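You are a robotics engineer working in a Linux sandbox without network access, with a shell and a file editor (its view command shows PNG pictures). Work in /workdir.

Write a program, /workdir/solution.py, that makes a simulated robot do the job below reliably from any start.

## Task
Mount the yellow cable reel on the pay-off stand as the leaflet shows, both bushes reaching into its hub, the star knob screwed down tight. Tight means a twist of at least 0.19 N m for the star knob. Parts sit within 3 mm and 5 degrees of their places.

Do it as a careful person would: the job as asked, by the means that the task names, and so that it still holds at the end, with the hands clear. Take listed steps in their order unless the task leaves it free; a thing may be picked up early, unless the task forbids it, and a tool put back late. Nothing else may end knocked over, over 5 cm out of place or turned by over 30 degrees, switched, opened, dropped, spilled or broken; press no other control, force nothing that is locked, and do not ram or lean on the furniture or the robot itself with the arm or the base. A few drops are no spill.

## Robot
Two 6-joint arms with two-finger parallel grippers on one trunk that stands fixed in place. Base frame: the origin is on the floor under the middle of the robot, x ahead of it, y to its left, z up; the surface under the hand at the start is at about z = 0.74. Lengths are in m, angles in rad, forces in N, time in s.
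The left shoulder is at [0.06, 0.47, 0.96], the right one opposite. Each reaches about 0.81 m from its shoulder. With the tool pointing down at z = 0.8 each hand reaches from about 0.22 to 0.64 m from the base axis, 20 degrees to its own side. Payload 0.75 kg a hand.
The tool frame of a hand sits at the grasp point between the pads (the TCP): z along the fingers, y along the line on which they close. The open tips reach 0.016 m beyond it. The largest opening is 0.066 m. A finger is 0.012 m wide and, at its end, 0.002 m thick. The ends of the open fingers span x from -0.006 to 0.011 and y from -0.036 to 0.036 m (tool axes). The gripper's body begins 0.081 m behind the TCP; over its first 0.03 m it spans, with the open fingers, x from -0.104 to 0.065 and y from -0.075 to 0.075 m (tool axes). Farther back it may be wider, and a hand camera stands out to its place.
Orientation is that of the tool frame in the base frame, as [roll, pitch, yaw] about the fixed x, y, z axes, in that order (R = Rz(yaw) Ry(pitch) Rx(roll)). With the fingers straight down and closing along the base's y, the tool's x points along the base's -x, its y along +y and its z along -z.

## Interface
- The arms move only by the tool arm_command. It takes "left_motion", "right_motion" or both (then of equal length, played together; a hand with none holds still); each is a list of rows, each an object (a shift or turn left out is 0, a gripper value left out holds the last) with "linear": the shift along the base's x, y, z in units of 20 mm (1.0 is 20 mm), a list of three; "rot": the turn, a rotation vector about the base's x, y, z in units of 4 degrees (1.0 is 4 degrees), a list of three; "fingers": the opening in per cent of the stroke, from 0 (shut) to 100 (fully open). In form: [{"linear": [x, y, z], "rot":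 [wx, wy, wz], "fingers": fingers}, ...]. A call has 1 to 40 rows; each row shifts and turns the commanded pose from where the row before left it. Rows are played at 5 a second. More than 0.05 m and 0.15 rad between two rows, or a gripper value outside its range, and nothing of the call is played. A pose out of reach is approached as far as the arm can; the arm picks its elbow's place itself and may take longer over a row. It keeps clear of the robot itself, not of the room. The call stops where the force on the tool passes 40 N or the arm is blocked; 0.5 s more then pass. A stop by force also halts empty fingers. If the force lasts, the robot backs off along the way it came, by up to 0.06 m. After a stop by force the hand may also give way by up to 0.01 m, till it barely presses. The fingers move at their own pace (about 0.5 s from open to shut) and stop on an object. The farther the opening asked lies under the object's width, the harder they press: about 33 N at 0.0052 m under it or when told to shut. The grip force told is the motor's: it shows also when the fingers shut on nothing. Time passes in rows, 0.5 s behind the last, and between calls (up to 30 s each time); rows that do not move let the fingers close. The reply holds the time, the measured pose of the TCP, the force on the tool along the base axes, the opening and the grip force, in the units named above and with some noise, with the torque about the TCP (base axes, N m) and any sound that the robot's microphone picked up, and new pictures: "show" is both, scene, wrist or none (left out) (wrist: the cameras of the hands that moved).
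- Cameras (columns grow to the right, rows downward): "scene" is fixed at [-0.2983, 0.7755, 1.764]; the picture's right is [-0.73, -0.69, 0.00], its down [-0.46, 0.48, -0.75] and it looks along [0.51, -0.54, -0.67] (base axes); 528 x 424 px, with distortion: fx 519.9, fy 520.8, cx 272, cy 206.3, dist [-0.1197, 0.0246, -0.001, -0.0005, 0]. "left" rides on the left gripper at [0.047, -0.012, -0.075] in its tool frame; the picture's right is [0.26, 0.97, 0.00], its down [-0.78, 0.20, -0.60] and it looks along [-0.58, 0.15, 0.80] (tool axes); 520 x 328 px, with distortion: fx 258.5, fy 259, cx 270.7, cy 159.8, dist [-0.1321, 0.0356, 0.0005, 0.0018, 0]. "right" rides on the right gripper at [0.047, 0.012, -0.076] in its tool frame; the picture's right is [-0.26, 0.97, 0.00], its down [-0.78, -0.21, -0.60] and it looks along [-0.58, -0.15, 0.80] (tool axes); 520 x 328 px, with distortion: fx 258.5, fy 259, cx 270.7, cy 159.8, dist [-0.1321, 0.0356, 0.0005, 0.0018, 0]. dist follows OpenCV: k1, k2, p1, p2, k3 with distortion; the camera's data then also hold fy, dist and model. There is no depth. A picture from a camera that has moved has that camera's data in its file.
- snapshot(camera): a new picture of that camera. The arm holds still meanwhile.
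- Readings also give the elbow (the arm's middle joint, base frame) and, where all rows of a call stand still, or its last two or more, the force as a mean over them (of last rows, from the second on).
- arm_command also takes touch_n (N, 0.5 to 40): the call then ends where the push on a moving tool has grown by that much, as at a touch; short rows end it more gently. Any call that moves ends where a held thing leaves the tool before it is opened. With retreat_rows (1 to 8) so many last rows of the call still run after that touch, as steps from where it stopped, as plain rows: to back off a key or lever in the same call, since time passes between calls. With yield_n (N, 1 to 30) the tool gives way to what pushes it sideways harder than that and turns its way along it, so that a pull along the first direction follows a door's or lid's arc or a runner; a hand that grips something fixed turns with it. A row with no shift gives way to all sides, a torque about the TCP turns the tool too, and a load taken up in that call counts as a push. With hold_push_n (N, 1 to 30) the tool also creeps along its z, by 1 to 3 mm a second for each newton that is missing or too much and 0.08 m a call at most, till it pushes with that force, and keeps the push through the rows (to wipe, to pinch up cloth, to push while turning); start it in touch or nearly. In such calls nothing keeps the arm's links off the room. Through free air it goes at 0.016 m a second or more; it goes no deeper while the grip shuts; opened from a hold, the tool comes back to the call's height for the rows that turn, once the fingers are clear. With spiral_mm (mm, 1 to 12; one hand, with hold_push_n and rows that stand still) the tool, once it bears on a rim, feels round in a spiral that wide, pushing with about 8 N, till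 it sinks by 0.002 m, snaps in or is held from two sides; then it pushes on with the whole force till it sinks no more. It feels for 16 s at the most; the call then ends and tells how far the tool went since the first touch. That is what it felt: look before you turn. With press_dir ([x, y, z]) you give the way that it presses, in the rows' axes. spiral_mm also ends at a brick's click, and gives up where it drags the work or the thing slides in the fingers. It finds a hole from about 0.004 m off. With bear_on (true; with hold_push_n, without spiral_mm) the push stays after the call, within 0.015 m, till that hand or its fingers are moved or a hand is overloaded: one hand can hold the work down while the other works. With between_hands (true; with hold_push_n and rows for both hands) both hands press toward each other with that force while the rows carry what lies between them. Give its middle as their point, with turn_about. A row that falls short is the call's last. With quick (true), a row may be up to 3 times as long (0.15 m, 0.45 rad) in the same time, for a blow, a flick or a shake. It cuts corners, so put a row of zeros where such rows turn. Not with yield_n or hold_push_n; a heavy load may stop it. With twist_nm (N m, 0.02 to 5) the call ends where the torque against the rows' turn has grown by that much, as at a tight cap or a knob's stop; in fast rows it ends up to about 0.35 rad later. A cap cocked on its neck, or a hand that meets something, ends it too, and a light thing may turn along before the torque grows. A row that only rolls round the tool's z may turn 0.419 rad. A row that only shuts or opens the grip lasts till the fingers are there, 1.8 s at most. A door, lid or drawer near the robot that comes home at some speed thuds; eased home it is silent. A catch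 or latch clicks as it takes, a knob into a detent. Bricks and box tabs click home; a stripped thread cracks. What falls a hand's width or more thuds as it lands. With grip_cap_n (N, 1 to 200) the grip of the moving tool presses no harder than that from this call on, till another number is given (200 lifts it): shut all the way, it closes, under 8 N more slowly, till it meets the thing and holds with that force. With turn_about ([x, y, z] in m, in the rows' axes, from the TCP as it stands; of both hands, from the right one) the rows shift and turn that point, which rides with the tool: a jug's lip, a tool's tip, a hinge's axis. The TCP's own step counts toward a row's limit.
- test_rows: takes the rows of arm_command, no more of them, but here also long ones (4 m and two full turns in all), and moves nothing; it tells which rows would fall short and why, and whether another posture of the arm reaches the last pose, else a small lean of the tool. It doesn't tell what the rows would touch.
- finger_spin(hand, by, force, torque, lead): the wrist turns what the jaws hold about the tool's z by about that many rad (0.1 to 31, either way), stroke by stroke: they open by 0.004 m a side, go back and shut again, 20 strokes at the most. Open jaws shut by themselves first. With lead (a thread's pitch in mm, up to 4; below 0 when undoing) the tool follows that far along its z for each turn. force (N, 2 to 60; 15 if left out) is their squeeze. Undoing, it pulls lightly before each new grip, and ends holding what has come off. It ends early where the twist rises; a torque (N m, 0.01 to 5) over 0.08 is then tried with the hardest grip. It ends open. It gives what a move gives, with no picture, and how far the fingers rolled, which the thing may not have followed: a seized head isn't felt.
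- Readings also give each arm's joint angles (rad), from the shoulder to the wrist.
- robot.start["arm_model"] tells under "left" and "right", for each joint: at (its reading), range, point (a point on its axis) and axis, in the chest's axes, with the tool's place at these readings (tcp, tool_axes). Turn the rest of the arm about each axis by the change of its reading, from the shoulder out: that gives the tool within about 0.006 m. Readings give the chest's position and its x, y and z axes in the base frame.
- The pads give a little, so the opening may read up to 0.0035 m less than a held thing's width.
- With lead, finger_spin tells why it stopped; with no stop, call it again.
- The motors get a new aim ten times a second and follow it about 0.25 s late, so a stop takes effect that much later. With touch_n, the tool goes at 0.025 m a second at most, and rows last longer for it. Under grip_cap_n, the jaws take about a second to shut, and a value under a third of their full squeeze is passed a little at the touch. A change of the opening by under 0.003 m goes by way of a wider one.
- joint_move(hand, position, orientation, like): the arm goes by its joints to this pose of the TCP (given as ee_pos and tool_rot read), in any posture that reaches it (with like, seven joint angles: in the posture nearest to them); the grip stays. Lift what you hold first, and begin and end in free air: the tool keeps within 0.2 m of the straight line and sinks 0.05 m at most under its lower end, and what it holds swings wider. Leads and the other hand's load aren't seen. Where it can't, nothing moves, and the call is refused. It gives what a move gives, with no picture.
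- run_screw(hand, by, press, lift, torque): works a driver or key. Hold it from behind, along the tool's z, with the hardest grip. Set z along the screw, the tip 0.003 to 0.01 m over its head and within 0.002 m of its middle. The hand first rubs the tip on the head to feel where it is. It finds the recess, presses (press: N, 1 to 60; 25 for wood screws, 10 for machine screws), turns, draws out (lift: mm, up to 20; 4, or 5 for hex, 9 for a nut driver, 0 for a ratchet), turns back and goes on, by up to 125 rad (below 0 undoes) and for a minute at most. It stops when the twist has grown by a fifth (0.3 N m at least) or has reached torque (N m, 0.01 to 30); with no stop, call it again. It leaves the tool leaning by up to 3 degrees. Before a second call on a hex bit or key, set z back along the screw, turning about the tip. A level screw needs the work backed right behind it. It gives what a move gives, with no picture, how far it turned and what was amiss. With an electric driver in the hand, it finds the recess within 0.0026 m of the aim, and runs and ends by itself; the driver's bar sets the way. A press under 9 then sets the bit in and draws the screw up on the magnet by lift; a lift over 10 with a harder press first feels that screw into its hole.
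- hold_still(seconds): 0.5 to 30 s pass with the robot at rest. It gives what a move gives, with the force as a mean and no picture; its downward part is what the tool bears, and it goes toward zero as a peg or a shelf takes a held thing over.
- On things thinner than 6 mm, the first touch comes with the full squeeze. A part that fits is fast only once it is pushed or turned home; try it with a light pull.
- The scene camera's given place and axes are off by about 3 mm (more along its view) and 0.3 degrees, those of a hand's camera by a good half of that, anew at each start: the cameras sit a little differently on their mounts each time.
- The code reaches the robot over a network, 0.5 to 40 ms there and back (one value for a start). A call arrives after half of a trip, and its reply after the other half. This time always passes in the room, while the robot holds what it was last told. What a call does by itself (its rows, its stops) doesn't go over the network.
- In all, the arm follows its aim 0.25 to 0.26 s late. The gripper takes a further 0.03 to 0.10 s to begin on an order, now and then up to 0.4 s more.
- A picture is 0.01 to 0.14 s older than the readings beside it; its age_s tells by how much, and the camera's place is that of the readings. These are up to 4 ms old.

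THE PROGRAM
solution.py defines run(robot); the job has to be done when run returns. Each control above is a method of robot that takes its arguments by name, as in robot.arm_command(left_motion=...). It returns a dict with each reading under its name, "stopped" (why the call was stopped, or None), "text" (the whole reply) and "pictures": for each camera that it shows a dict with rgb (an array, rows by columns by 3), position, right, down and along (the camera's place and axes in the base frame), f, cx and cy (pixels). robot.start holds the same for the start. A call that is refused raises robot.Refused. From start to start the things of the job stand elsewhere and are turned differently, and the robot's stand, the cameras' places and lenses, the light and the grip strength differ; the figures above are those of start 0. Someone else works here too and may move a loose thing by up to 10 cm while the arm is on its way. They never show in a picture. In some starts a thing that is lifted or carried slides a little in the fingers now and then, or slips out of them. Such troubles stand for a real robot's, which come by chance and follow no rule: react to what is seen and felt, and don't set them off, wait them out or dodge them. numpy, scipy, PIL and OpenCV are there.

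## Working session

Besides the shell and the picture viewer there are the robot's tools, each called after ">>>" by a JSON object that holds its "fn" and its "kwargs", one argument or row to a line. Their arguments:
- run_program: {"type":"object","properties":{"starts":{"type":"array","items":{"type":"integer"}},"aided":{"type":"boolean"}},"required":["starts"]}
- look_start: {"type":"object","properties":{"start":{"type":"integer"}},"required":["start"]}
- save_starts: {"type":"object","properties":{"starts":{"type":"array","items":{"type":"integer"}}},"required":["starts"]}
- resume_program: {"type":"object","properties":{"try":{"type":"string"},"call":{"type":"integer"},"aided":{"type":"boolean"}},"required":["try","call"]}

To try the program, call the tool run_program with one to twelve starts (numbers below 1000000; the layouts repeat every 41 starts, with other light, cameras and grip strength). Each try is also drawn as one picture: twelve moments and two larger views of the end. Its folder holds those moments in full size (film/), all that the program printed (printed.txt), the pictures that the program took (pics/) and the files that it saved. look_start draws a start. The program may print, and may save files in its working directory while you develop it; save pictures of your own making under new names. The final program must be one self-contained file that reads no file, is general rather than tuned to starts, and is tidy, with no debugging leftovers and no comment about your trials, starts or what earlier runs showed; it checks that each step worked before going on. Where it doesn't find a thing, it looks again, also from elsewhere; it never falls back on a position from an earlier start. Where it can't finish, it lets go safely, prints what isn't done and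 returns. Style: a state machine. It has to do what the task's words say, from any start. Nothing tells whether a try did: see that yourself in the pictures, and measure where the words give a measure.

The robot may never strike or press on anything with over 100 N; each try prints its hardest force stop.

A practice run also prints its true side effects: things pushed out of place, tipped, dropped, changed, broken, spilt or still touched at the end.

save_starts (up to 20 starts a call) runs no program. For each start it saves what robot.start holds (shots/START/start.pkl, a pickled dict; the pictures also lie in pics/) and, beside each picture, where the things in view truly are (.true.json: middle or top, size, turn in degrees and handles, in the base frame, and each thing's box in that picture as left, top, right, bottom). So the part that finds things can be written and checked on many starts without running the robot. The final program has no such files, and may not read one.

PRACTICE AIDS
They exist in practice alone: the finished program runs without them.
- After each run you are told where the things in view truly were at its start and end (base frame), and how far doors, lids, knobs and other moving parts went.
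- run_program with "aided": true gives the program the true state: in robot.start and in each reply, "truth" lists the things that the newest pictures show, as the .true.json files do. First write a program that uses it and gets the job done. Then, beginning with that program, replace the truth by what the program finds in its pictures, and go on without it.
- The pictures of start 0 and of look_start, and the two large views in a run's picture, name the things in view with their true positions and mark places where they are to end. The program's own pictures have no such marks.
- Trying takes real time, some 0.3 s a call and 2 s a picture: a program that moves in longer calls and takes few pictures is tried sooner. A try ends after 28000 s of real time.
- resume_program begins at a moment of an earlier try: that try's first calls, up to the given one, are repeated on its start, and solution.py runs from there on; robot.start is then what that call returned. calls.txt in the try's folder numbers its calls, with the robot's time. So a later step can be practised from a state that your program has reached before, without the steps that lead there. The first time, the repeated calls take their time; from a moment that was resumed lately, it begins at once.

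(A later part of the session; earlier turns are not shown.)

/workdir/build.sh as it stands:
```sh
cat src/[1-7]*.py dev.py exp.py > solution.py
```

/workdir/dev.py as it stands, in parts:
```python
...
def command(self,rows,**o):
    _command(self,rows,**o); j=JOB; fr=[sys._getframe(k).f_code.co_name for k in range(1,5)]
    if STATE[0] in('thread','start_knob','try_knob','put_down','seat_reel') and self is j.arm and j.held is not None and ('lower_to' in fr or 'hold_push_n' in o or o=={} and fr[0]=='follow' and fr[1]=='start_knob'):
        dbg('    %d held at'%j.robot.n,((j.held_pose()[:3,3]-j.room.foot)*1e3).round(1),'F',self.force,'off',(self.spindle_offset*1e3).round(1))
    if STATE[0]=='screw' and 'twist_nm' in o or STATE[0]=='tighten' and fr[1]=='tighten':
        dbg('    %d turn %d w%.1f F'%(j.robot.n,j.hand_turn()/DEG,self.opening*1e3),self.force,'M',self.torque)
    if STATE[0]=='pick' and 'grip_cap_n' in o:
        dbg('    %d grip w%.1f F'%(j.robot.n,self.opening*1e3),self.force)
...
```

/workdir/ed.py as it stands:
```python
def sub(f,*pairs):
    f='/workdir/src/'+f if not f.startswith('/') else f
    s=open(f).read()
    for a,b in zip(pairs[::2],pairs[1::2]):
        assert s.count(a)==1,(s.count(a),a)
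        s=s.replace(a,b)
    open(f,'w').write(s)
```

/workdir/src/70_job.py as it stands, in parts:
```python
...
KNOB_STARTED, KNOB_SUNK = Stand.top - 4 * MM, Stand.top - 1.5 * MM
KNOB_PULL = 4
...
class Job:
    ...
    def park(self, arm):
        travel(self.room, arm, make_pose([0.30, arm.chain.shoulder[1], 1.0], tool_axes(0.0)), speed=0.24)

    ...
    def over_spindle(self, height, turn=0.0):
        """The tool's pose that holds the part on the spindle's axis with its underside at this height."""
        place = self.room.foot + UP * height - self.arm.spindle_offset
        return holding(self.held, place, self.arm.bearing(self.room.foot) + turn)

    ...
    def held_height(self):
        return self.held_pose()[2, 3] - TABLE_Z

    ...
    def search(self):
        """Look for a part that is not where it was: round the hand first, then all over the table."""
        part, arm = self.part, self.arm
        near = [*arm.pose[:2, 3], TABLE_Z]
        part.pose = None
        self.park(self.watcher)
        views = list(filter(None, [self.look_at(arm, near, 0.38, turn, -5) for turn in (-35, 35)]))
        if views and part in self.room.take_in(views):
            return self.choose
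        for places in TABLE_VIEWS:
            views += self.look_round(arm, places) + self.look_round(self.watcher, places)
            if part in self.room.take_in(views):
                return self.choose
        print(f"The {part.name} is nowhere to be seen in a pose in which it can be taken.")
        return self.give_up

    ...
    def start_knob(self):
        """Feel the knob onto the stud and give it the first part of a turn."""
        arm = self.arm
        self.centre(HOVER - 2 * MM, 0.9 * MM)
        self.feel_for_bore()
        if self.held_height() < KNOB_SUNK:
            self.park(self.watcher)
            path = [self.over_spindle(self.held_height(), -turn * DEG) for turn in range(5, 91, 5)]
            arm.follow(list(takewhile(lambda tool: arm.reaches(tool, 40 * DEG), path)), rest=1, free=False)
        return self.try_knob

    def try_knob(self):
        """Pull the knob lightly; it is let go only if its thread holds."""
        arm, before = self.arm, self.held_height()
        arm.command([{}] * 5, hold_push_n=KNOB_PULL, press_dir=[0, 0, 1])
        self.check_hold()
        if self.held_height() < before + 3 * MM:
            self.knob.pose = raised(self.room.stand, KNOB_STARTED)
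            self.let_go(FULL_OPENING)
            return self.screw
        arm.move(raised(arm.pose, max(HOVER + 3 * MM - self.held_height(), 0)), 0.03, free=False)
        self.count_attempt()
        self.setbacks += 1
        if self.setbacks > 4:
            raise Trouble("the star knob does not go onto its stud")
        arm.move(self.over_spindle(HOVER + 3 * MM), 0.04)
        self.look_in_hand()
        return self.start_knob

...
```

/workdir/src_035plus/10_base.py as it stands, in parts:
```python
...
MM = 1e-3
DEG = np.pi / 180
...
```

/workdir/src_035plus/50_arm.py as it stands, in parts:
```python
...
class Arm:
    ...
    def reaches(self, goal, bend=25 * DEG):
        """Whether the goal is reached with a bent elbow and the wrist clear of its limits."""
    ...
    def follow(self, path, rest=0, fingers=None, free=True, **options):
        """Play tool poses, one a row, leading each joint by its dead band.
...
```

```bash
cd /workdir; for d in runs/038*; do echo == $d; sed -n '/START_KNOB/,$p' $d/dbg.txt | cut -c1-190 | grep -v "watch stand"; done; grep -A1 "hold_push_n': 4" runs/038_start42/replies.txt | cut -c1-700
```

```text
== runs/038_start42
100 t146 START_KNOB
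    105 centre knob s0.98 n41 d[ 0.  -0.1  0.7] r[0.7 0.1 0.8] at[  0.1   0.2 156.5] tilt0.6 true [0.397, 0.071, 0.909] t1 y115.0
   [stop 106] stopped in row 5 (left hand): it sank and bears again, or is held from two sides; the commanded pose is now the measured one
   [106] {'the left tool went since the first touch': [-0.0028, 0.0028, -0.0045]}
    106 held at [  0.7  -1.  146.3] F [-1.9  2.4  5.5] off [ 0.3 -0.5  0.9]
    108 held at [ -0.1  -0.9 145.8] F [-7.9  7.1 -0.5] off [ 0.3 -0.5  0.9]
EXP started [ -0.1  -0.9 145.8] F [-7.9  7.1 -0.5] w46.3 true [0.397, 0.07, 0.898] t0 y25.0
109 t174 TRY_KNOB
    110 held at [ -0.3  -0.8 146. ] F [-7.2  6.2 -9.8] off [ 0.3 -0.5  0.9]
EXP end true [0.397, 0.07, 0.898] t0 y24.0
end t186 [('disc', [0.256, 0.037, 0.744], 0), ('bush', [0.284, -0.071, 0.752], 0), ('reel', [0.486, 0.261, 0.773], 0), ('bush', [0.404, -0.152, 0.752], 180), ('spring', [0.468, -0.253, 0.751
== runs/038_start43
119 t169 START_KNOB
    126 centre knob s0.97 n30 d[ 0.2  0.2 -0.3] r[-0.1  0.1  3.5] at[  0.7   0.3 155.3] tilt0.4 true [0.498, -0.03, 0.908] t2 y-59.0
   [stop 127] stopped in row 5 (right hand): it sank and bears again, or is held from two sides; the commanded pose is now the measured one
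   [127] {'the right tool went since the first touch': [-0.0005, -0.0001, -0.0029]}
    127 held at [  1.1   0.9 147.4] F [-3.8 -3.3  2.6] off [ 0.  -0.   0.5]
    129 held at [  1.    0.5 147.6] F [-5.1 -7.2  0.7] off [ 0.  -0.   0.5]
EXP started [  1.    0.5 147.6] F [-5.1 -7.2  0.7] w46.3 true [0.498, -0.03, 0.9] t5 y-100.0
130 t193 TRY_KNOB
    131 held at [  0.8  -0.4 155.3] F [-6.3 -7.8 -1.2] off [ 0.  -0.   0.5]
    134 look_in_hand knob s0.83 n72 d[-1.3 -1.3  0.9] r[-3.1  2.7 -0.5] at[ -1.3  -1.5 154.8] tilt5.5 true [0.497, -0.031, 0.907] t7 y-59.0
134 t198 START_KNOB
    140 centre knob s0.96 n26 d[-0.1 -0.1  0.4] r[-0.5 -0.7  2.7] at[ -0.3   0.2 156.4] tilt0.7 true [0.497, -0.029, 0.908] t2 y-60.0
   [stop 141] stopped in row 5 (right hand): it sank and bears again, or is held from two sides; the commanded pose is now the measured one
   [141] {'the right tool went since the first touch': [-0.0008, -0.001, -0.0038]}
    141 held at [ -0.7  -0.6 147.7] F [ 2.   2.4 -1.5] off [-0.1 -0.1  0.9]
    143 held at [ -0.8   0.1 147. ] F [-10.9 -14.1   1.5] off [-0.1 -0.1  0.9]
EXP started [ -0.8   0.1 147. ] F [-10.9 -14.1   1.5] w46.3 true [0.497, -0.03, 0.899] t0 y-111.0
144 t222 TRY_KNOB
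    145 held at [ -1.1  -0.  147.2] F [-5.7 -9.2 -8.5] off [-0.1 -0.1  0.9]
EXP end true [0.497, -0.03, 0.899] t0 y-111.0
end t233 [('disc', [0.333, -0.039, 0.744], 0), ('bush', [0.34, -0.233, 0.752], 0), ('reel', [0.552, 0.244, 0.773], 0), ('bush', [0.557, -0.161, 0.752], 180), ('spring', [0.354, -0.124, 0.751
== runs/038_start44
91 t135 START_KNOB
    97 centre knob s0.87 n27 d[0. 0. 0.] r[-0.8  0.6  1.3] at[  0.3  -0.1 156.6] tilt1.5 true [0.548, -0.08, 0.908] t2 y114.0
   [stop 98] stopped in row 5 (right hand): it sank and bears again, or is held from two sides; the commanded pose is now the measured one
   [98] {'the right tool went since the first touch': [-0.0044, -0.0028, -0.0043]}
    98 held at [ -0.2  -0.2 148.1] F [ 2.1  3.1 -0.4] off [-0.6 -0.6  2. ]
    100 held at [ -1.3  -0.5 147.5] F [-12.8 -13.1   2.4] off [-0.6 -0.6  2. ]
EXP started [ -1.3  -0.5 147.5] F [-12.8 -13.1   2.4] w46.8 true [0.547, -0.08, 0.899] t0 y73.0
101 t160 TRY_KNOB
    102 held at [ -1.9  -0.5 147.8] F [-7.8 -9.3 -9.1] off [-0.6 -0.6  2. ]
EXP end true [0.547, -0.08, 0.899] t0 y73.0
end t171 [('disc', [0.406, -0.222, 0.744], 0), ('bush', [0.46, -0.483, 0.752], 0), ('reel', [0.525, 0.138, 0.773], 0), ('bush', [0.54, -0.219, 0.752], 180), ('spring', [0.401, -0.367, 0.751]
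== runs/038_start47
115 t183 START_KNOB
    121 centre knob s1.00 n35 d[ 0.3 -0.2  0.8] r[ 1.  -0.1 -0.8] at[ -0.    0.1 155.4] tilt0.9 true [0.497, 0.07, 0.908] t2 y-57.0
   [122] {'the left tool went since the first touch': [-0.0006, 0.0004, -0.0005]}
    122 held at [  1.3  -0.7 146.4] F [-4.6  4.2  9.8] off [-0.1  0.2  1. ]
    124 held at [  0.6  -0.4 145.8] F [-8.6  8.9 13. ] off [-0.1  0.2  1. ]
EXP started [  0.6  -0.4 145.8] F [-8.6  8.9 13. ] w46.4 true [0.497, 0.07, 0.899] t0 y-108.0
125 t214 TRY_KNOB
    126 held at [ -0.    0.  146.1] F [-2.  -0.6 -7.6] off [-0.1  0.2  1. ]
EXP end true [0.497, 0.07, 0.899] t0 y-109.0
end t225 [('disc', [0.362, -0.332, 0.744], 0), ('bush', [0.626, -0.288, 0.752], 0), ('reel', [0.46, 0.375, 0.773], 0), ('bush', [0.365, -0.124, 0.752], 180), ('spring', [0.535, -0.243, 0.751
== runs/038_start51
100 t143 START_KNOB
    104 centre knob s0.96 n38 d[-0.   0.1  0.9] r[ 2.2 -0.2  0.7] at[  0.1  -0.3 156.6] tilt1.5 true [0.495, 0.071, 0.909] t0 y-148.0
   [105] {'the left tool went since the first touch': [0.0, 0.0001, -0.0006]}
    105 held at [  2.3  -1.9 146.2] F [-7.   5.   7.6] off [ 0.9 -0.9  0.6]
    107 held at [  2.   -2.4 145.5] F [-5.   2.3  9.1] off [ 0.9 -0.9  0.6]
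EXP started [  2.   -2.4 145.5] F [-5.   2.3  9.1] w46.6 true [0.497, 0.07, 0.899] t0 y154.0
108 t173 TRY_KNOB
    109 held at [  1.5  -2.1 145.7] F [-1.3 -4.3 -8.4] off [ 0.9 -0.9  0.6]
EXP end true [0.497, 0.07, 0.899] t0 y153.0
end t185 [('disc', [0.466, -0.239, 0.744], 0), ('bush', [0.337, -0.29, 0.752], 0), ('reel', [0.476, 0.315, 0.773], 0), ('bush', [0.538, -0.099, 0.752], 180), ('spring', [0.303, -0.164, 0.751
== runs/038_start57
101 t139 START_KNOB
    104 centre knob s1.00 n37 d[0.3 0.3 2. ] r[-0.3 -0.6  1.1] at[  0.2   0.4 157.9] tilt1.3 true [0.447, -0.08, 0.91] t1 y-60.0
   [stop 105] stopped in row 5 (right hand): it sank and bears again, or is held from two sides; the commanded pose is now the measured one
   [105] {'the right tool went since the first touch': [-0.0011, -0.0018, -0.0045]}
    105 held at [  0.7   0.2 146.4] F [-1.2 -1.1 -2.2] off [0.  0.2 0.9]
    107 held at [  0.9   0.  145.6] F [-6.2 -6.6 -0.6] off [0.  0.2 0.9]
EXP started [  0.9   0.  145.6] F [-6.2 -6.6 -0.6] w46.4 true [0.447, -0.08, 0.898] t0 y-150.0
108 t161 TRY_KNOB
    109 held at [  0.6  -0.2 145.9] F [-6.5 -7.4 -9.6] off [0.  0.2 0.9]
EXP end true [0.447, -0.08, 0.898] t0 y-150.0
end t171 [('disc', [0.318, -0.091, 0.744], 0), ('bush', [0.364, -0.21, 0.752], 0), ('reel', [0.503, 0.22, 0.773], 0), ('bush', [0.562, -0.182, 0.752], 180), ('knob', [0.447, -0.08, 0.898], 0
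--- 88 arm_command {'left_motion': 5, 'hold_push_n': 4, 'press_dir': [0, 0, 1]}
t: 133.8 | left_ee_pos: [0.3902, 0.0682, 0.9218] | left_tool_rot: [-3.105, 0.4, 2.056] | left_ft_force: [-2.7, 3.8, -3.3] | left_mean force: [-4.0, 4.03, -0.49] | left_torque: [-0.13, -0.08, 0.0] | left_gripper_width: 0.0463 | left_finger_force: 33.2 | left_joint angles: [0.833, 0.382, 0.0, 1.566, 0.182, 0.824, -0.361] | left joints allow a turn about the tool's z of: [2.618, -3.316]
--
--- 110 arm_command {'left_motion': 5, 'hold_push_n': 4, 'press_dir': [0, 0, 1]}
t: 175.5 | left_ee_pos: [0.3962, 0.0686, 0.914] | left_tool_rot: [-3.119, 0.437, 0.718] | left_ft_force: [-7.2, 6.2, -9.8] | left_mean force: [-7.58, 5.64, -6.42] | left_torque: [-0.81, -0.42, 0.1] | left_gripper_width: 0.0463 | left_finger_force: 33.0 | left_joint angles: [0.714, 0.7, 0.0, 1.059, 0.429, 1.482, -1.777] | left joints allow a turn about the tool's z of: [1.222, -4.712]
```

```bash
cd /workdir; for d in runs/038_start43 runs/038_start47; do echo == $d; sed -n '1,/CARRY/p' $d/dbg.txt | cut -c1-220 ; done; cat tl.py v.py
```

```text
== runs/038_start43
0 t0 CALIBRATE
40 t62 SURVEY
    stand [ 0.4946 -0.0282  0.74  ] [array([-1. , -0.1,  0.7,  2. ,  0.6, -1.9]), array([ 0.7,  0.4,  0. , -0.8, -0.4,  0.9])] [array([ 0.331, -0.038]), array([ 0.339, -0.233]), array([0.55 , 0.245]), array([ 0.556, -0.1
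40 t62 CHOOSE
    plan star knob right lean 30 turn -9 cost 5.2 at [ 0.609 -0.259  0.74 ] stop None
40 t62 APPROACH
    43 approach knob s0.00 n0 d[0. 0. 0.] r[0. 0. 0.] at[ 127.4 -246.8    0. ] tilt0.0 true [0.633, -0.348, 0.752] t0 y-104.0
    43 approach knob s0.00 n0 d[0. 0. 0.] r[0. 0. 0.] at[ 127.4 -246.8    0. ] tilt0.0 true [0.633, -0.348, 0.752] t0 y-104.0
    43 approach knob s0.00 n0 d[0. 0. 0.] r[0. 0. 0.] at[ 114.2 -230.9    0. ] tilt0.0 true [0.633, -0.348, 0.752] t0 y-104.0
PRINT Trouble: the star knob is not where it was.
43 t78 RECOVER
46 t82 SEARCH
50 t88 CHOOSE
    plan star knob right lean 30 turn -11 cost 5.3 at [ 0.634 -0.344  0.74 ] stop None
50 t88 APPROACH
    53 approach knob s0.99 n99 d[-0.3 -0.1  0.1] r[-0.1 -0.2 -0.8] at[ 137.6 -316.5    0.1] tilt0.2 true [0.633, -0.348, 0.752] t0 y-104.0
53 t97 PICK
    58 grip w46.3 F [-5.2 -0.6  2.1]
    60 look_in_hand knob s0.89 n81 d[0.4 0.6 0.6] r[-0.3 -1.3  0.3] at[ 137.3 -316.4   28.1] tilt1.4 true [0.633, -0.347, 0.78] t0 y-104.0
60 t105 CARRY
== runs/038_start47
0 t0 CALIBRATE
40 t61 SURVEY
    stand [0.4977 0.0689 0.74  ] [array([-0.9,  0.1,  0.1,  3.1, -0.3, -1.4]), array([-0.7, -0.1,  0.1,  2.1,  0.1,  0.4])] [array([ 0.362, -0.332]), array([ 0.627, -0.289]), array([0.462, 0.373]), array([ 0.365, -0.126]
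40 t61 CHOOSE
    plan star knob right lean 40 turn 8 cost 6.2 at [ 0.605 -0.076  0.74 ] stop [0.295 0.005 0.74 ]
40 t61 APPROACH
    44 approach knob s0.03 n2 d[ 0.  -0.7 -0.2] r[-0.   0.  -0.2] at[  74.1 -135.4   -0.2] tilt0.0 true [0.547, -0.09, 0.752] t0 y-117.0
    44 approach knob s0.08 n7 d[3.2 2.1 2.5] r[-0.4 -0.1  1.3] at[  77.3 -133.2    2.3] tilt0.4 true [0.547, -0.09, 0.752] t0 y-117.0
    44 approach knob s0.00 n0 d[0. 0. 0.] r[0. 0. 0.] at[ 107.6 -144.5    0. ] tilt0.0 true [0.547, -0.09, 0.752] t0 y-117.0
PRINT Trouble: the star knob is not where it was.
44 t81 RECOVER
47 t85 SEARCH
51 t91 CHOOSE
    plan star knob right lean 25 turn 10 cost 4.7 at [ 0.548 -0.09   0.74 ] stop [0.295 0.005 0.74 ]
51 t91 APPROACH
    54 approach knob s0.99 n104 d[-0.1 -0.2  0.1] r[ 0.  -0.1 -0.1] at[  50.6 -160.7    0.1] tilt0.1 true [0.547, -0.09, 0.752] t0 y-117.0
54 t100 PICK
    58 grip w46.3 F [-7.5 -5.   2.5]
    60 look_in_hand knob s0.96 n91 d[0.4 0.7 0.5] r[ 0.6 -0.8  0.6] at[  50.8 -160.6   24.9] tilt0.9 true [0.548, -0.09, 0.777] t0 y-117.0
60 t108 PUT_DOWN
    64 look_in_hand knob s0.98 n93 d[ 0.5  0.4 -0.5] r[ 0.2 -0.7 -0.1] at[-203.4  -67.5   31.5] tilt1.0 true [0.293, 0.002, 0.785] t1 y-91.0
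68 t121 CHOOSE
    plan star knob left lean 25 turn -13 cost 4.8 at [0.295 0.004 0.74 ] stop None
68 t121 APPROACH
    72 approach knob s1.00 n104 d[ 0.1 -0.6 -0.8] r[-0.  -0.   0.1] at[-204.8  -65.6   -0.8] tilt0.1 true [0.292, 0.004, 0.752] t0 y-91.0
72 t132 PICK
    75 grip w46.4 F [-1.1  0.9  1.8]
    77 look_in_hand knob s0.96 n92 d[ 0.9 -1.5  0.4] r[-1.3 -1.1 -0.5] at[-203.8  -66.8   27.1] tilt1.5 true [0.293, 0.003, 0.78] t0 y-91.0
77 t138 CARRY
import pickle,glob,time,sys
exec(''.join(open(f).read() for f in sorted(glob.glob('/workdir/src/[1-6]*.py'))))
np.set_printoptions(linewidth=200,suppress=True)
def mkview(l):
    v=View(dict(rgb=l['rgb'],f=l['focal'][0],fy=l['focal'][1],cx=l['centre'][0],cy=l['centre'][1],dist=l['dist']),l['pose'],l['tool'],l['opening']); return v
def crop(v,c,half,size=400,pts=(),gamma=1.0,label=''):
    u=v.project(np.array(c,float)); s=size/(2*half)
    M=np.array([[-s,0,size/2+s*u[0]],[0,-s,size/2+s*u[1]]])
    im=cv2.warpAffine((255*(v.rgb[:,:,::-1]/255)**gamma).astype(np.uint8),M,(size,size),flags=cv2.INTER_CUBIC)
    for P,col in pts:
        for q in v.project(P)@M[:,:2].T+M[:,2]: cv2.circle(im,(int(q[0]*16),int(q[1]*16)),14,col,-1,cv2.LINE_AA,4)
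    cv2.putText(im,label,(3,14),0,0.45,(0,0,255),1)
    return im
def sheet(ims,cols,name='/workdir/view/a.png'):
    ims=list(ims)
    while len(ims)%cols: ims.append(np.zeros_like(ims[0]))
    cv2.imwrite(name,np.vstack([np.hstack(ims[i:i+cols]) for i in range(0,len(ims),cols)]))
import os
def load(s):
    f=sorted(glob.glob(f'/workdir/runs/02[34]_start{s}/log.pkl'))[-1]
    D=pickle.load(open(f,'rb')); D['views']=[mkview(l) for l in D['log']]; return D
def bgr(v): return v.rgb[:,:,::-1].astype(np.uint8)
BODY=dict(disc=DISC,lower=NECK_UP_BUSH,upper=NECK_DOWN_BUSH,reel=REEL,spring=SPRING,knob=KNOB)
def truths(D):
    T={}
    for t in D['truth']:
        n=t['name'].split()[-1]
        if n=='bush': n='lower' if t['tilt']<90 else 'upper'
        T[n]=np.array(t['centre'])
    return T
def see(v,n,g,reach=.02):
    b=BODY[n]; p=search(v,b,g,reach); p=search(v,b,p,.003)
    return align(v,b,p,[.3*DEG]*2+[.1 if b.symmetry else 1e-4]+[.003,.003,.0015],(2,1.5,1.5))
for b,m,f in ((DISC,'cork',(11,26)),(NECK_UP_BUSH,'white',(11,23)),(NECK_DOWN_BUSH,'white',(11,23)),(REEL,'black',(0,78)),(SPRING,'steel',(0,12)),(KNOB,'red',(7,20))):
    if not hasattr(b,'material'): b.material,b.face=m,np.array(f)*MM
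def final_views(s):
    D=load(s)
    class Rb: start=pickle.load(open(f'/workdir/shots/{s}/start.pkl','rb'))
    A={}
    for h,e,m in zip(('left','right'),D['errors'],D['mount']):
        a=A[h]=Arm(Rb,h); a.errors=e; a.mount_shift=m
    V=[]
    for v,l in zip(D['views'],D['log']):
        if 'joints' in l:
            a=A[l['side']]; v.pose=a.camera_at(l['joints'],a.errors); v.tool=a.tool_at(l['joints'],a.errors); v.tag=l['tag']; V.append(v)
    D['arms']=A
    return D,V
from tl import *
def L(run):
    D=pickle.load(open(f'/workdir/runs/{run}/log.pkl','rb'))
    for l in D['log']: l['rgb']=cv2.imdecode(l['png'],1)
    return D
def at(D,c): return [l for l in D['log'] if l['call']==c][0]
def outl(v,b,pose):
    p,_,_=b.outline(apply(inverse(pose),v.eye)); return apply(pose,p)
def fitview(l,k=-1):
    v=mkview(l)
    if l['fits']: v.pose=l['fits'][k]['cam']; v.tool=l['fits'][k]['tool']
    return v
```

```bash
cd /workdir; cat > /tmp/e.py <<'EOF'
from ed import sub
sub('70_job.py',
'''        if self.held_height() < KNOB_SUNK:
            self.park(self.watcher)
            path = [self.over_spindle(self.held_height(), -turn * DEG) for turn in range(5, 91, 5)]
            arm.follow(list(takewhile(lambda tool: arm.reaches(tool, 40 * DEG), path)), rest=1, free=False)
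''','''        self.park(self.watcher)
        path = [self.over_spindle(self.held_height(), -turn * DEG) for turn in range(5, 91, 5)]
        arm.follow(list(takewhile(lambda tool: arm.reaches(tool, 40 * DEG), path)), rest=1, free=False)
''',
'arm.command([{}] * 5, hold_push_n=KNOB_PULL','arm.command([{}] * 12, hold_push_n=KNOB_PULL',
'if self.held_height() < before + 3 * MM:','if self.held_height() < before + 2 * MM:')
EOF
PYTHONPATH=. python /tmp/e.py; echo 'RESUME=[]' > exp.py; sh build.sh; export MALLOC_TRIM_THRESHOLD_=1000000000 MALLOC_MMAP_THRESHOLD_=1000000000; cat sv.py; nproc
```

```text
# survey regression: python sv.py  (023/024 data and every later run with a survey checkpoint)
from v import *
View.place=lambda s:None
def report(tag,R,found,T):
    out=[]
    for p in R.parts:
        n=p.name.split()[0] if 'bush' in p.name else p.name.split()[-1]
        out.append(n[:2]+('--' if p not in found else '%.0f'%(1e3*level_distance(p.pose[:3,3],T[n])) if n in T else '?'))
    print(tag,*out,'leaf',R.leaflet is not None,flush=True)
for run in sys.argv[1:]:
  if run=='old':
    for s in range(1,19):
        D,V=final_views(s); cal=Calibration([]); cal.stand=D['stand']; R=Room(cal,make_parts())
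        report(s,R,R.take_in(V),truths(D))
  else:
    for d in sorted(glob.glob(f'runs/{run}*')):
        D=L(d[5:]); key=[k for k in D['check'] if k[1]=='survey'][0]; c=D['check'][key]
        class Rb: start=D['start']
        A={}
        for h,e in zip(('left','right'),c['arms']):
            a=A[h]=Arm(Rb,h); a.errors=e['errors']; a.mount_shift=e['mount_shift']
        V=[];T={}
        for l in D['log']:
            if l['call']<=key[0]:
                v=mkview(l); a=A[l['side']]; v.pose=a.camera_at(l['joints'],a.errors); v.tool=a.tool_at(l['joints'],a.errors); V.append(v); T.update(truths(l))
        cal=Calibration([]); cal.stand=c['stand']; R=Room(cal,make_parts()); report(d[5:],R,R.take_in(V),T)
2
```

>>> {"fn": "run_program", "kwargs": {
  "starts": [41,45,46,48,49,50,52,53,54,55,56,58],
  "aided": true
}}

```text
start 41: the program ran to its end; ended at 669 s after 336 calls; force stops 0; side effects: none; picture: runs/039_start41/film.png
truly, at the start (base frame, m): cork brake disc middle [0.433, -0.043, 0.744], turned 145.0 degrees; flanged bush middle [0.446, -0.203, 0.752], turned -19.0 degrees; yellow cable reel middle [0.462, 0.325, 0.773], turned -90.0 degrees; flanged bush middle [0.331, -0.103, 0.752], turned -106.0 degrees; brake spring middle [0.261, 0.135, 0.751], turned -63.0 degrees; star knob middle [0.528, -0.14, 0.752], turned -21.0 degrees
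truly, at the end (base frame, m): yellow cable reel middle [0.397, 0.12, 0.812], turned -117.0 degrees; flanged bush middle [0.397, 0.12, 0.843], turned -92.0 degrees; brake spring middle [0.397, 0.12, 0.866], turned -110.0 degrees; star knob middle [0.397, 0.12, 0.89], turned 45.0 degrees; orbit crank middle [0.377, -0.765, 0.753], turned -90.0 degrees
Trouble: the cork disc is not where it was.
The cork disc is mounted.
The lower bush is mounted.
The reel is mounted.
The upper bush is mounted.
The spring is mounted.
The star knob is turned down with a twist of 0.61 N m.
The reel is mounted and the star knob is tight.

start 45: the program ran to its end; ended at 626 s after 334 calls; force stops 0; side effects: none; picture: runs/039_start45/film.png
truly, at the start (base frame, m): cork brake disc middle [0.249, -0.061, 0.744], turned -160.0 degrees; flanged bush middle [0.495, -0.279, 0.752], turned -124.0 degrees; yellow cable reel middle [0.384, 0.272, 0.773], turned 107.0 degrees; flanged bush middle [0.363, -0.171, 0.752], turned -90.0 degrees; brake spring middle [0.281, -0.242, 0.751], turned -5.0 degrees; star knob middle [0.507, -0.124, 0.752], turned 133.0 degrees; pay-off leaflet middle [0.709, 0.022, 0.873], turned -87.0 degrees
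truly, at the end (base frame, m): yellow cable reel middle [0.398, 0.02, 0.812], turned 93.0 degrees; flanged bush middle [0.397, 0.02, 0.843], turned -57.0 degrees; brake spring middle [0.397, 0.02, 0.866], turned -46.0 degrees; star knob middle [0.397, 0.02, 0.89], turned 132.0 degrees
Trouble: the cork disc is not where it was.
The cork disc is mounted.
The lower bush is mounted.
The reel is mounted.
The upper bush is stuck above its seat.
The upper bush is mounted.
The spring is mounted.
The star knob is turned down with a twist of 0.78 N m.
The reel is mounted and the star knob is tight.

start 46: the program ran to its end; ended at 729 s after 400 calls; force stops 0; side effects: none; picture: runs/039_start46/film.png
truly, at the start (base frame, m): cork brake disc middle [0.366, -0.183, 0.744], turned -58.0 degrees; flanged bush middle [0.347, -0.287, 0.752], turned -48.0 degrees; yellow cable reel middle [0.424, 0.425, 0.773], turned -145.0 degrees; flanged bush middle [0.373, 0.008, 0.752], turned -110.0 degrees; brake spring middle [0.453, -0.128, 0.751], turned -150.0 degrees; star knob middle [0.566, -0.088, 0.752], turned 129.0 degrees
truly, at the end (base frame, m): yellow cable reel middle [0.497, 0.12, 0.812], turned -176.0 degrees; flanged bush middle [0.497, 0.12, 0.843], turned -143.0 degrees; star knob middle [0.497, 0.12, 0.89], turned -144.0 degrees; orbit crank middle [0.477, -0.765, 0.753], turned -90.0 degrees
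Trouble: the cork disc is not where it was.
The cork disc is mounted.
The lower bush is mounted.
The reel is mounted.
The upper bush is mounted.
The spring is mounted.
The star knob is turned down with a twist of 0.73 N m.
The reel is mounted and the star knob is tight.

start 48: the program ran to its end; ended at 630 s after 332 calls; force stops 0; side effects: none; picture: runs/039_start48/film.png
truly, at the start (base frame, m): cork brake disc middle [0.426, -0.304, 0.744], turned -7.0 degrees; flanged bush middle [0.239, -0.066, 0.752], turned 25.0 degrees; yellow cable reel middle [0.337, 0.27, 0.773], turned -120.0 degrees; flanged bush middle [0.326, -0.147, 0.752], turned -82.0 degrees; brake spring middle [0.387, -0.084, 0.751], turned -141.0 degrees; star knob middle [0.451, -0.11, 0.752], turned -169.0 degrees; pay-off leaflet middle [0.651, 0.108, 0.873], turned -93.0 degrees
truly, at the end (base frame, m): yellow cable reel middle [0.397, 0.07, 0.812], turned -129.0 degrees; flanged bush middle [0.397, 0.07, 0.843], turned -107.0 degrees; star knob middle [0.397, 0.07, 0.89], turned 162.0 degrees; orbit crank middle [0.377, -0.815, 0.753], turned -90.0 degrees
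Trouble: the right arm was stopped: stopped in row 12 (right hand): the held thing left the tool; the commanded pose is now the measured one.
The cork disc is mounted.
The lower bush is mounted.
The reel is mounted.
The upper bush is mounted.
The spring is mounted.
The star knob is turned down with a twist of 0.70 N m.
The reel is mounted and the star knob is tight.

start 49: the program ran to its end; ended at 689 s after 367 calls; force stops 0; side effects: none; picture: runs/039_start49/film.png
truly, at the start (base frame, m): cork brake disc middle [0.357, 0.015, 0.744], turned 134.0 degrees; flanged bush middle [0.462, -0.239, 0.752], turned 53.0 degrees; yellow cable reel middle [0.471, 0.325, 0.773], turned 17.0 degrees; flanged bush middle [0.416, -0.1, 0.752], turned -76.0 degrees; brake spring middle [0.326, 0.121, 0.751], turned 134.0 degrees; star knob middle [0.555, -0.215, 0.752], turned -21.0 degrees
truly, at the end (base frame, m): yellow cable reel middle [0.497, 0.12, 0.812], turned -2.0 degrees; flanged bush middle [0.497, 0.12, 0.843], turned -33.0 degrees; brake spring middle [0.497, 0.12, 0.866], turned 147.0 degrees; star knob middle [0.497, 0.12, 0.89], turned 36.0 degrees; orbit crank middle [0.477, -0.765, 0.753], turned -90.0 degrees
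The cork disc is mounted.
The lower bush is mounted.
The reel is mounted.
The upper bush is mounted.
The spring is mounted.
The star knob is turned down with a twist of 0.82 N m.
The reel is mounted and the star knob is tight.

start 50: the program ran to its end; ended at 740 s after 373 calls; force stops 0; side effects: none; picture: runs/039_start50/film.png
truly, at the start (base frame, m): cork brake disc middle [0.548, -0.226, 0.744], turned -106.0 degrees; flanged bush middle [0.428, -0.016, 0.752], turned 75.0 degrees; yellow cable reel middle [0.302, 0.323, 0.773], turned -90.0 degrees; flanged bush middle [0.329, -0.019, 0.752], turned -54.0 degrees; brake spring middle [0.519, -0.085, 0.751], turned -67.0 degrees; star knob middle [0.526, 0.124, 0.752], turned -124.0 degrees; pay-off leaflet middle [0.712, 0.087, 0.873], turned -87.0 degrees
truly, at the end (base frame, m): yellow cable reel middle [0.398, 0.119, 0.812], turned -104.0 degrees; flanged bush middle [0.397, 0.12, 0.843], turned -102.0 degrees; brake spring middle [0.397, 0.12, 0.866], turned -11.0 degrees; star knob middle [0.397, 0.12, 0.89], turned -165.0 degrees; orbit crank middle [0.377, -0.765, 0.753], turned -90.0 degrees
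Trouble: the cork disc is not in the fingers.
The cork disc is mounted.
The lower bush is mounted.
The reel is mounted.
The upper bush is stuck above its seat.
The upper bush is mounted.
The spring is mounted.
The star knob is turned down with a twist of 0.61 N m.
The reel is mounted and the star knob is tight.

start 52: the program ran to its end; ended at 564 s after 278 calls; force stops 0; side effects: none; picture: runs/039_start52/film.png
truly, at the start (base frame, m): cork brake disc middle [0.327, -0.221, 0.744], turned 18.0 degrees; flanged bush middle [0.265, -0.052, 0.752], turned -13.0 degrees; yellow cable reel middle [0.357, 0.252, 0.773], turned -76.0 degrees; flanged bush middle [0.373, -0.112, 0.752], turned -90.0 degrees; brake spring middle [0.441, -0.131, 0.751], turned -76.0 degrees; star knob middle [0.266, -0.343, 0.752], turned 49.0 degrees; pay-off leaflet middle [0.69, 0.145, 0.873], turned -91.0 degrees
truly, at the end (base frame, m): yellow cable reel middle [0.397, 0.07, 0.812], turned -89.0 degrees; flanged bush middle [0.397, 0.07, 0.843], turned -59.0 degrees; brake spring middle [0.397, 0.07, 0.866], turned -26.0 degrees; star knob middle [0.397, 0.07, 0.89], turned -17.0 degrees; orbit crank middle [0.377, -0.815, 0.753], turned -90.0 degrees
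The cork disc is mounted.
The lower bush is mounted.
The reel is mounted.
The upper bush is mounted.
The spring is mounted.
The star knob is turned down with a twist of 0.79 N m.
The reel is mounted and the star knob is tight.

start 53: the program ran to its end; ended at 583 s after 320 calls; force stops 0; side effects: none; picture: runs/039_start53/film.png
truly, at the start (base frame, m): cork brake disc middle [0.395, -0.079, 0.744], turned 87.0 degrees; flanged bush middle [0.484, -0.085, 0.752], turned -77.0 degrees; yellow cable reel middle [0.397, 0.291, 0.773], turned 35.0 degrees; flanged bush middle [0.301, -0.147, 0.752], turned -109.0 degrees; brake spring middle [0.455, -0.149, 0.751], turned 18.0 degrees; star knob middle [0.249, -0.019, 0.752], turned 135.0 degrees
truly, at the end (base frame, m): yellow cable reel middle [0.398, 0.07, 0.812], turned 13.0 degrees; flanged bush middle [0.397, 0.07, 0.843], turned -153.0 degrees; brake spring middle [0.397, 0.07, 0.866], turned 61.0 degrees; star knob middle [0.397, 0.07, 0.89], turned -125.0 degrees; orbit crank middle [0.377, -0.815, 0.753], turned -90.0 degrees
The cork disc is mounted.
The lower bush is mounted.
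The reel is mounted.
The upper bush is stuck above its seat.
The upper bush is mounted.
The spring is mounted.
The star knob is turned down with a twist of 0.81 N m.
The reel is mounted and the star knob is tight.

start 54: the program ran to its end; ended at 550 s after 278 calls; force stops 0; side effects: none; picture: runs/039_start54/film.png
truly, at the start (base frame, m): 
truly, at the end (base frame, m): yellow cable reel middle [0.397, -0.03, 0.812], turned 177.0 degrees; flanged bush middle [0.397, -0.03, 0.843], turned -42.0 degrees; brake spring middle [0.397, -0.03, 0.866], turned 61.0 degrees; star knob middle [0.397, -0.03, 0.89], turned -142.0 degrees
The cork disc is mounted.
The lower bush is mounted.
The reel is mounted.
The upper bush is mounted.
The spring is mounted.
The star knob is turned down with a twist of 0.77 N m.
The reel is mounted and the star knob is tight.

start 55: the program ran to its end; ended at 609 s after 333 calls; force stops 1, the hardest at 40 N; side effects: none; picture: runs/039_start55/film.png
truly, at the start (base frame, m): 
truly, at the end (base frame, m): yellow cable reel middle [0.397, 0.07, 0.812], turned -154.0 degrees; flanged bush middle [0.397, 0.07, 0.843], turned -14.0 degrees; brake spring middle [0.396, 0.07, 0.866], turned 66.0 degrees; star knob middle [0.397, 0.07, 0.89], turned -65.0 degrees; orbit crank middle [0.377, -0.815, 0.753], turned -90.0 degrees
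The cork disc is mounted.
The lower bush is mounted.
The reel is mounted.
Trouble: the upper bush is not where it was.
The upper bush is mounted.
The spring is mounted.
The star knob is turned down with a twist of 0.67 N m.
The reel is mounted and the star knob is tight.

start 56: the program ran to its end; ended at 1443 s after 761 calls; force stops 0; side effects: none; picture: runs/039_start56/film.png
truly, at the start (base frame, m): 
truly, at the end (base frame, m): yellow cable reel middle [0.448, -0.08, 0.812], turned 17.0 degrees
The cork disc is mounted.
The lower bush is mounted.
The reel is mounted.
The upper bush is stuck above its seat.
The upper bush is mounted.
The spring is mounted.
Trouble: the right arm was stopped: stopped in row 7 (right hand): the held thing left the tool; the commanded pose is now the measured one.
Trouble: the star knob does not go onto its stud.
Trouble: the star knob does not go onto its stud.
Trouble: the right arm was stopped: stopped in row 7 (right hand): the held thing left the tool; the commanded pose is now the measured one.
Trouble: the star knob does not go onto its stud.
Trouble: the star knob does not go onto its stud.
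Trouble: the star knob does not show between the fingers.
The star knob is not on the spindle.
The star knob is nowhere to be seen in a pose in which it can be taken.
Not done: star knob.

start 58: the program ran to its end; ended at 682 s after 377 calls; force stops 0; side effects: none; picture: runs/039_start58/film.png
truly, at the start (base frame, m): cork brake disc middle [0.281, -0.055, 0.744], turned -55.0 degrees; flanged bush middle [0.618, -0.341, 0.752], turned -121.0 degrees; yellow cable reel middle [0.456, 0.229, 0.773], turned -149.0 degrees; flanged bush middle [0.511, -0.277, 0.752], turned -119.0 degrees; brake spring middle [0.492, -0.184, 0.751], turned 173.0 degrees; star knob middle [0.286, -0.235, 0.752], turned -106.0 degrees
truly, at the end (base frame, m): yellow cable reel middle [0.447, -0.03, 0.812], turned -141.0 degrees; flanged bush middle [0.447, -0.03, 0.843], turned -93.0 degrees; brake spring middle [0.447, -0.029, 0.866], turned 168.0 degrees; star knob middle [0.447, -0.03, 0.89], turned -146.0 degrees
The cork disc is mounted.
The lower bush is mounted.
The reel is mounted.
The upper bush is mounted.
The spring is mounted.
The star knob is turned down with a twist of 0.69 N m.
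The reel is mounted and the star knob is tight.
```

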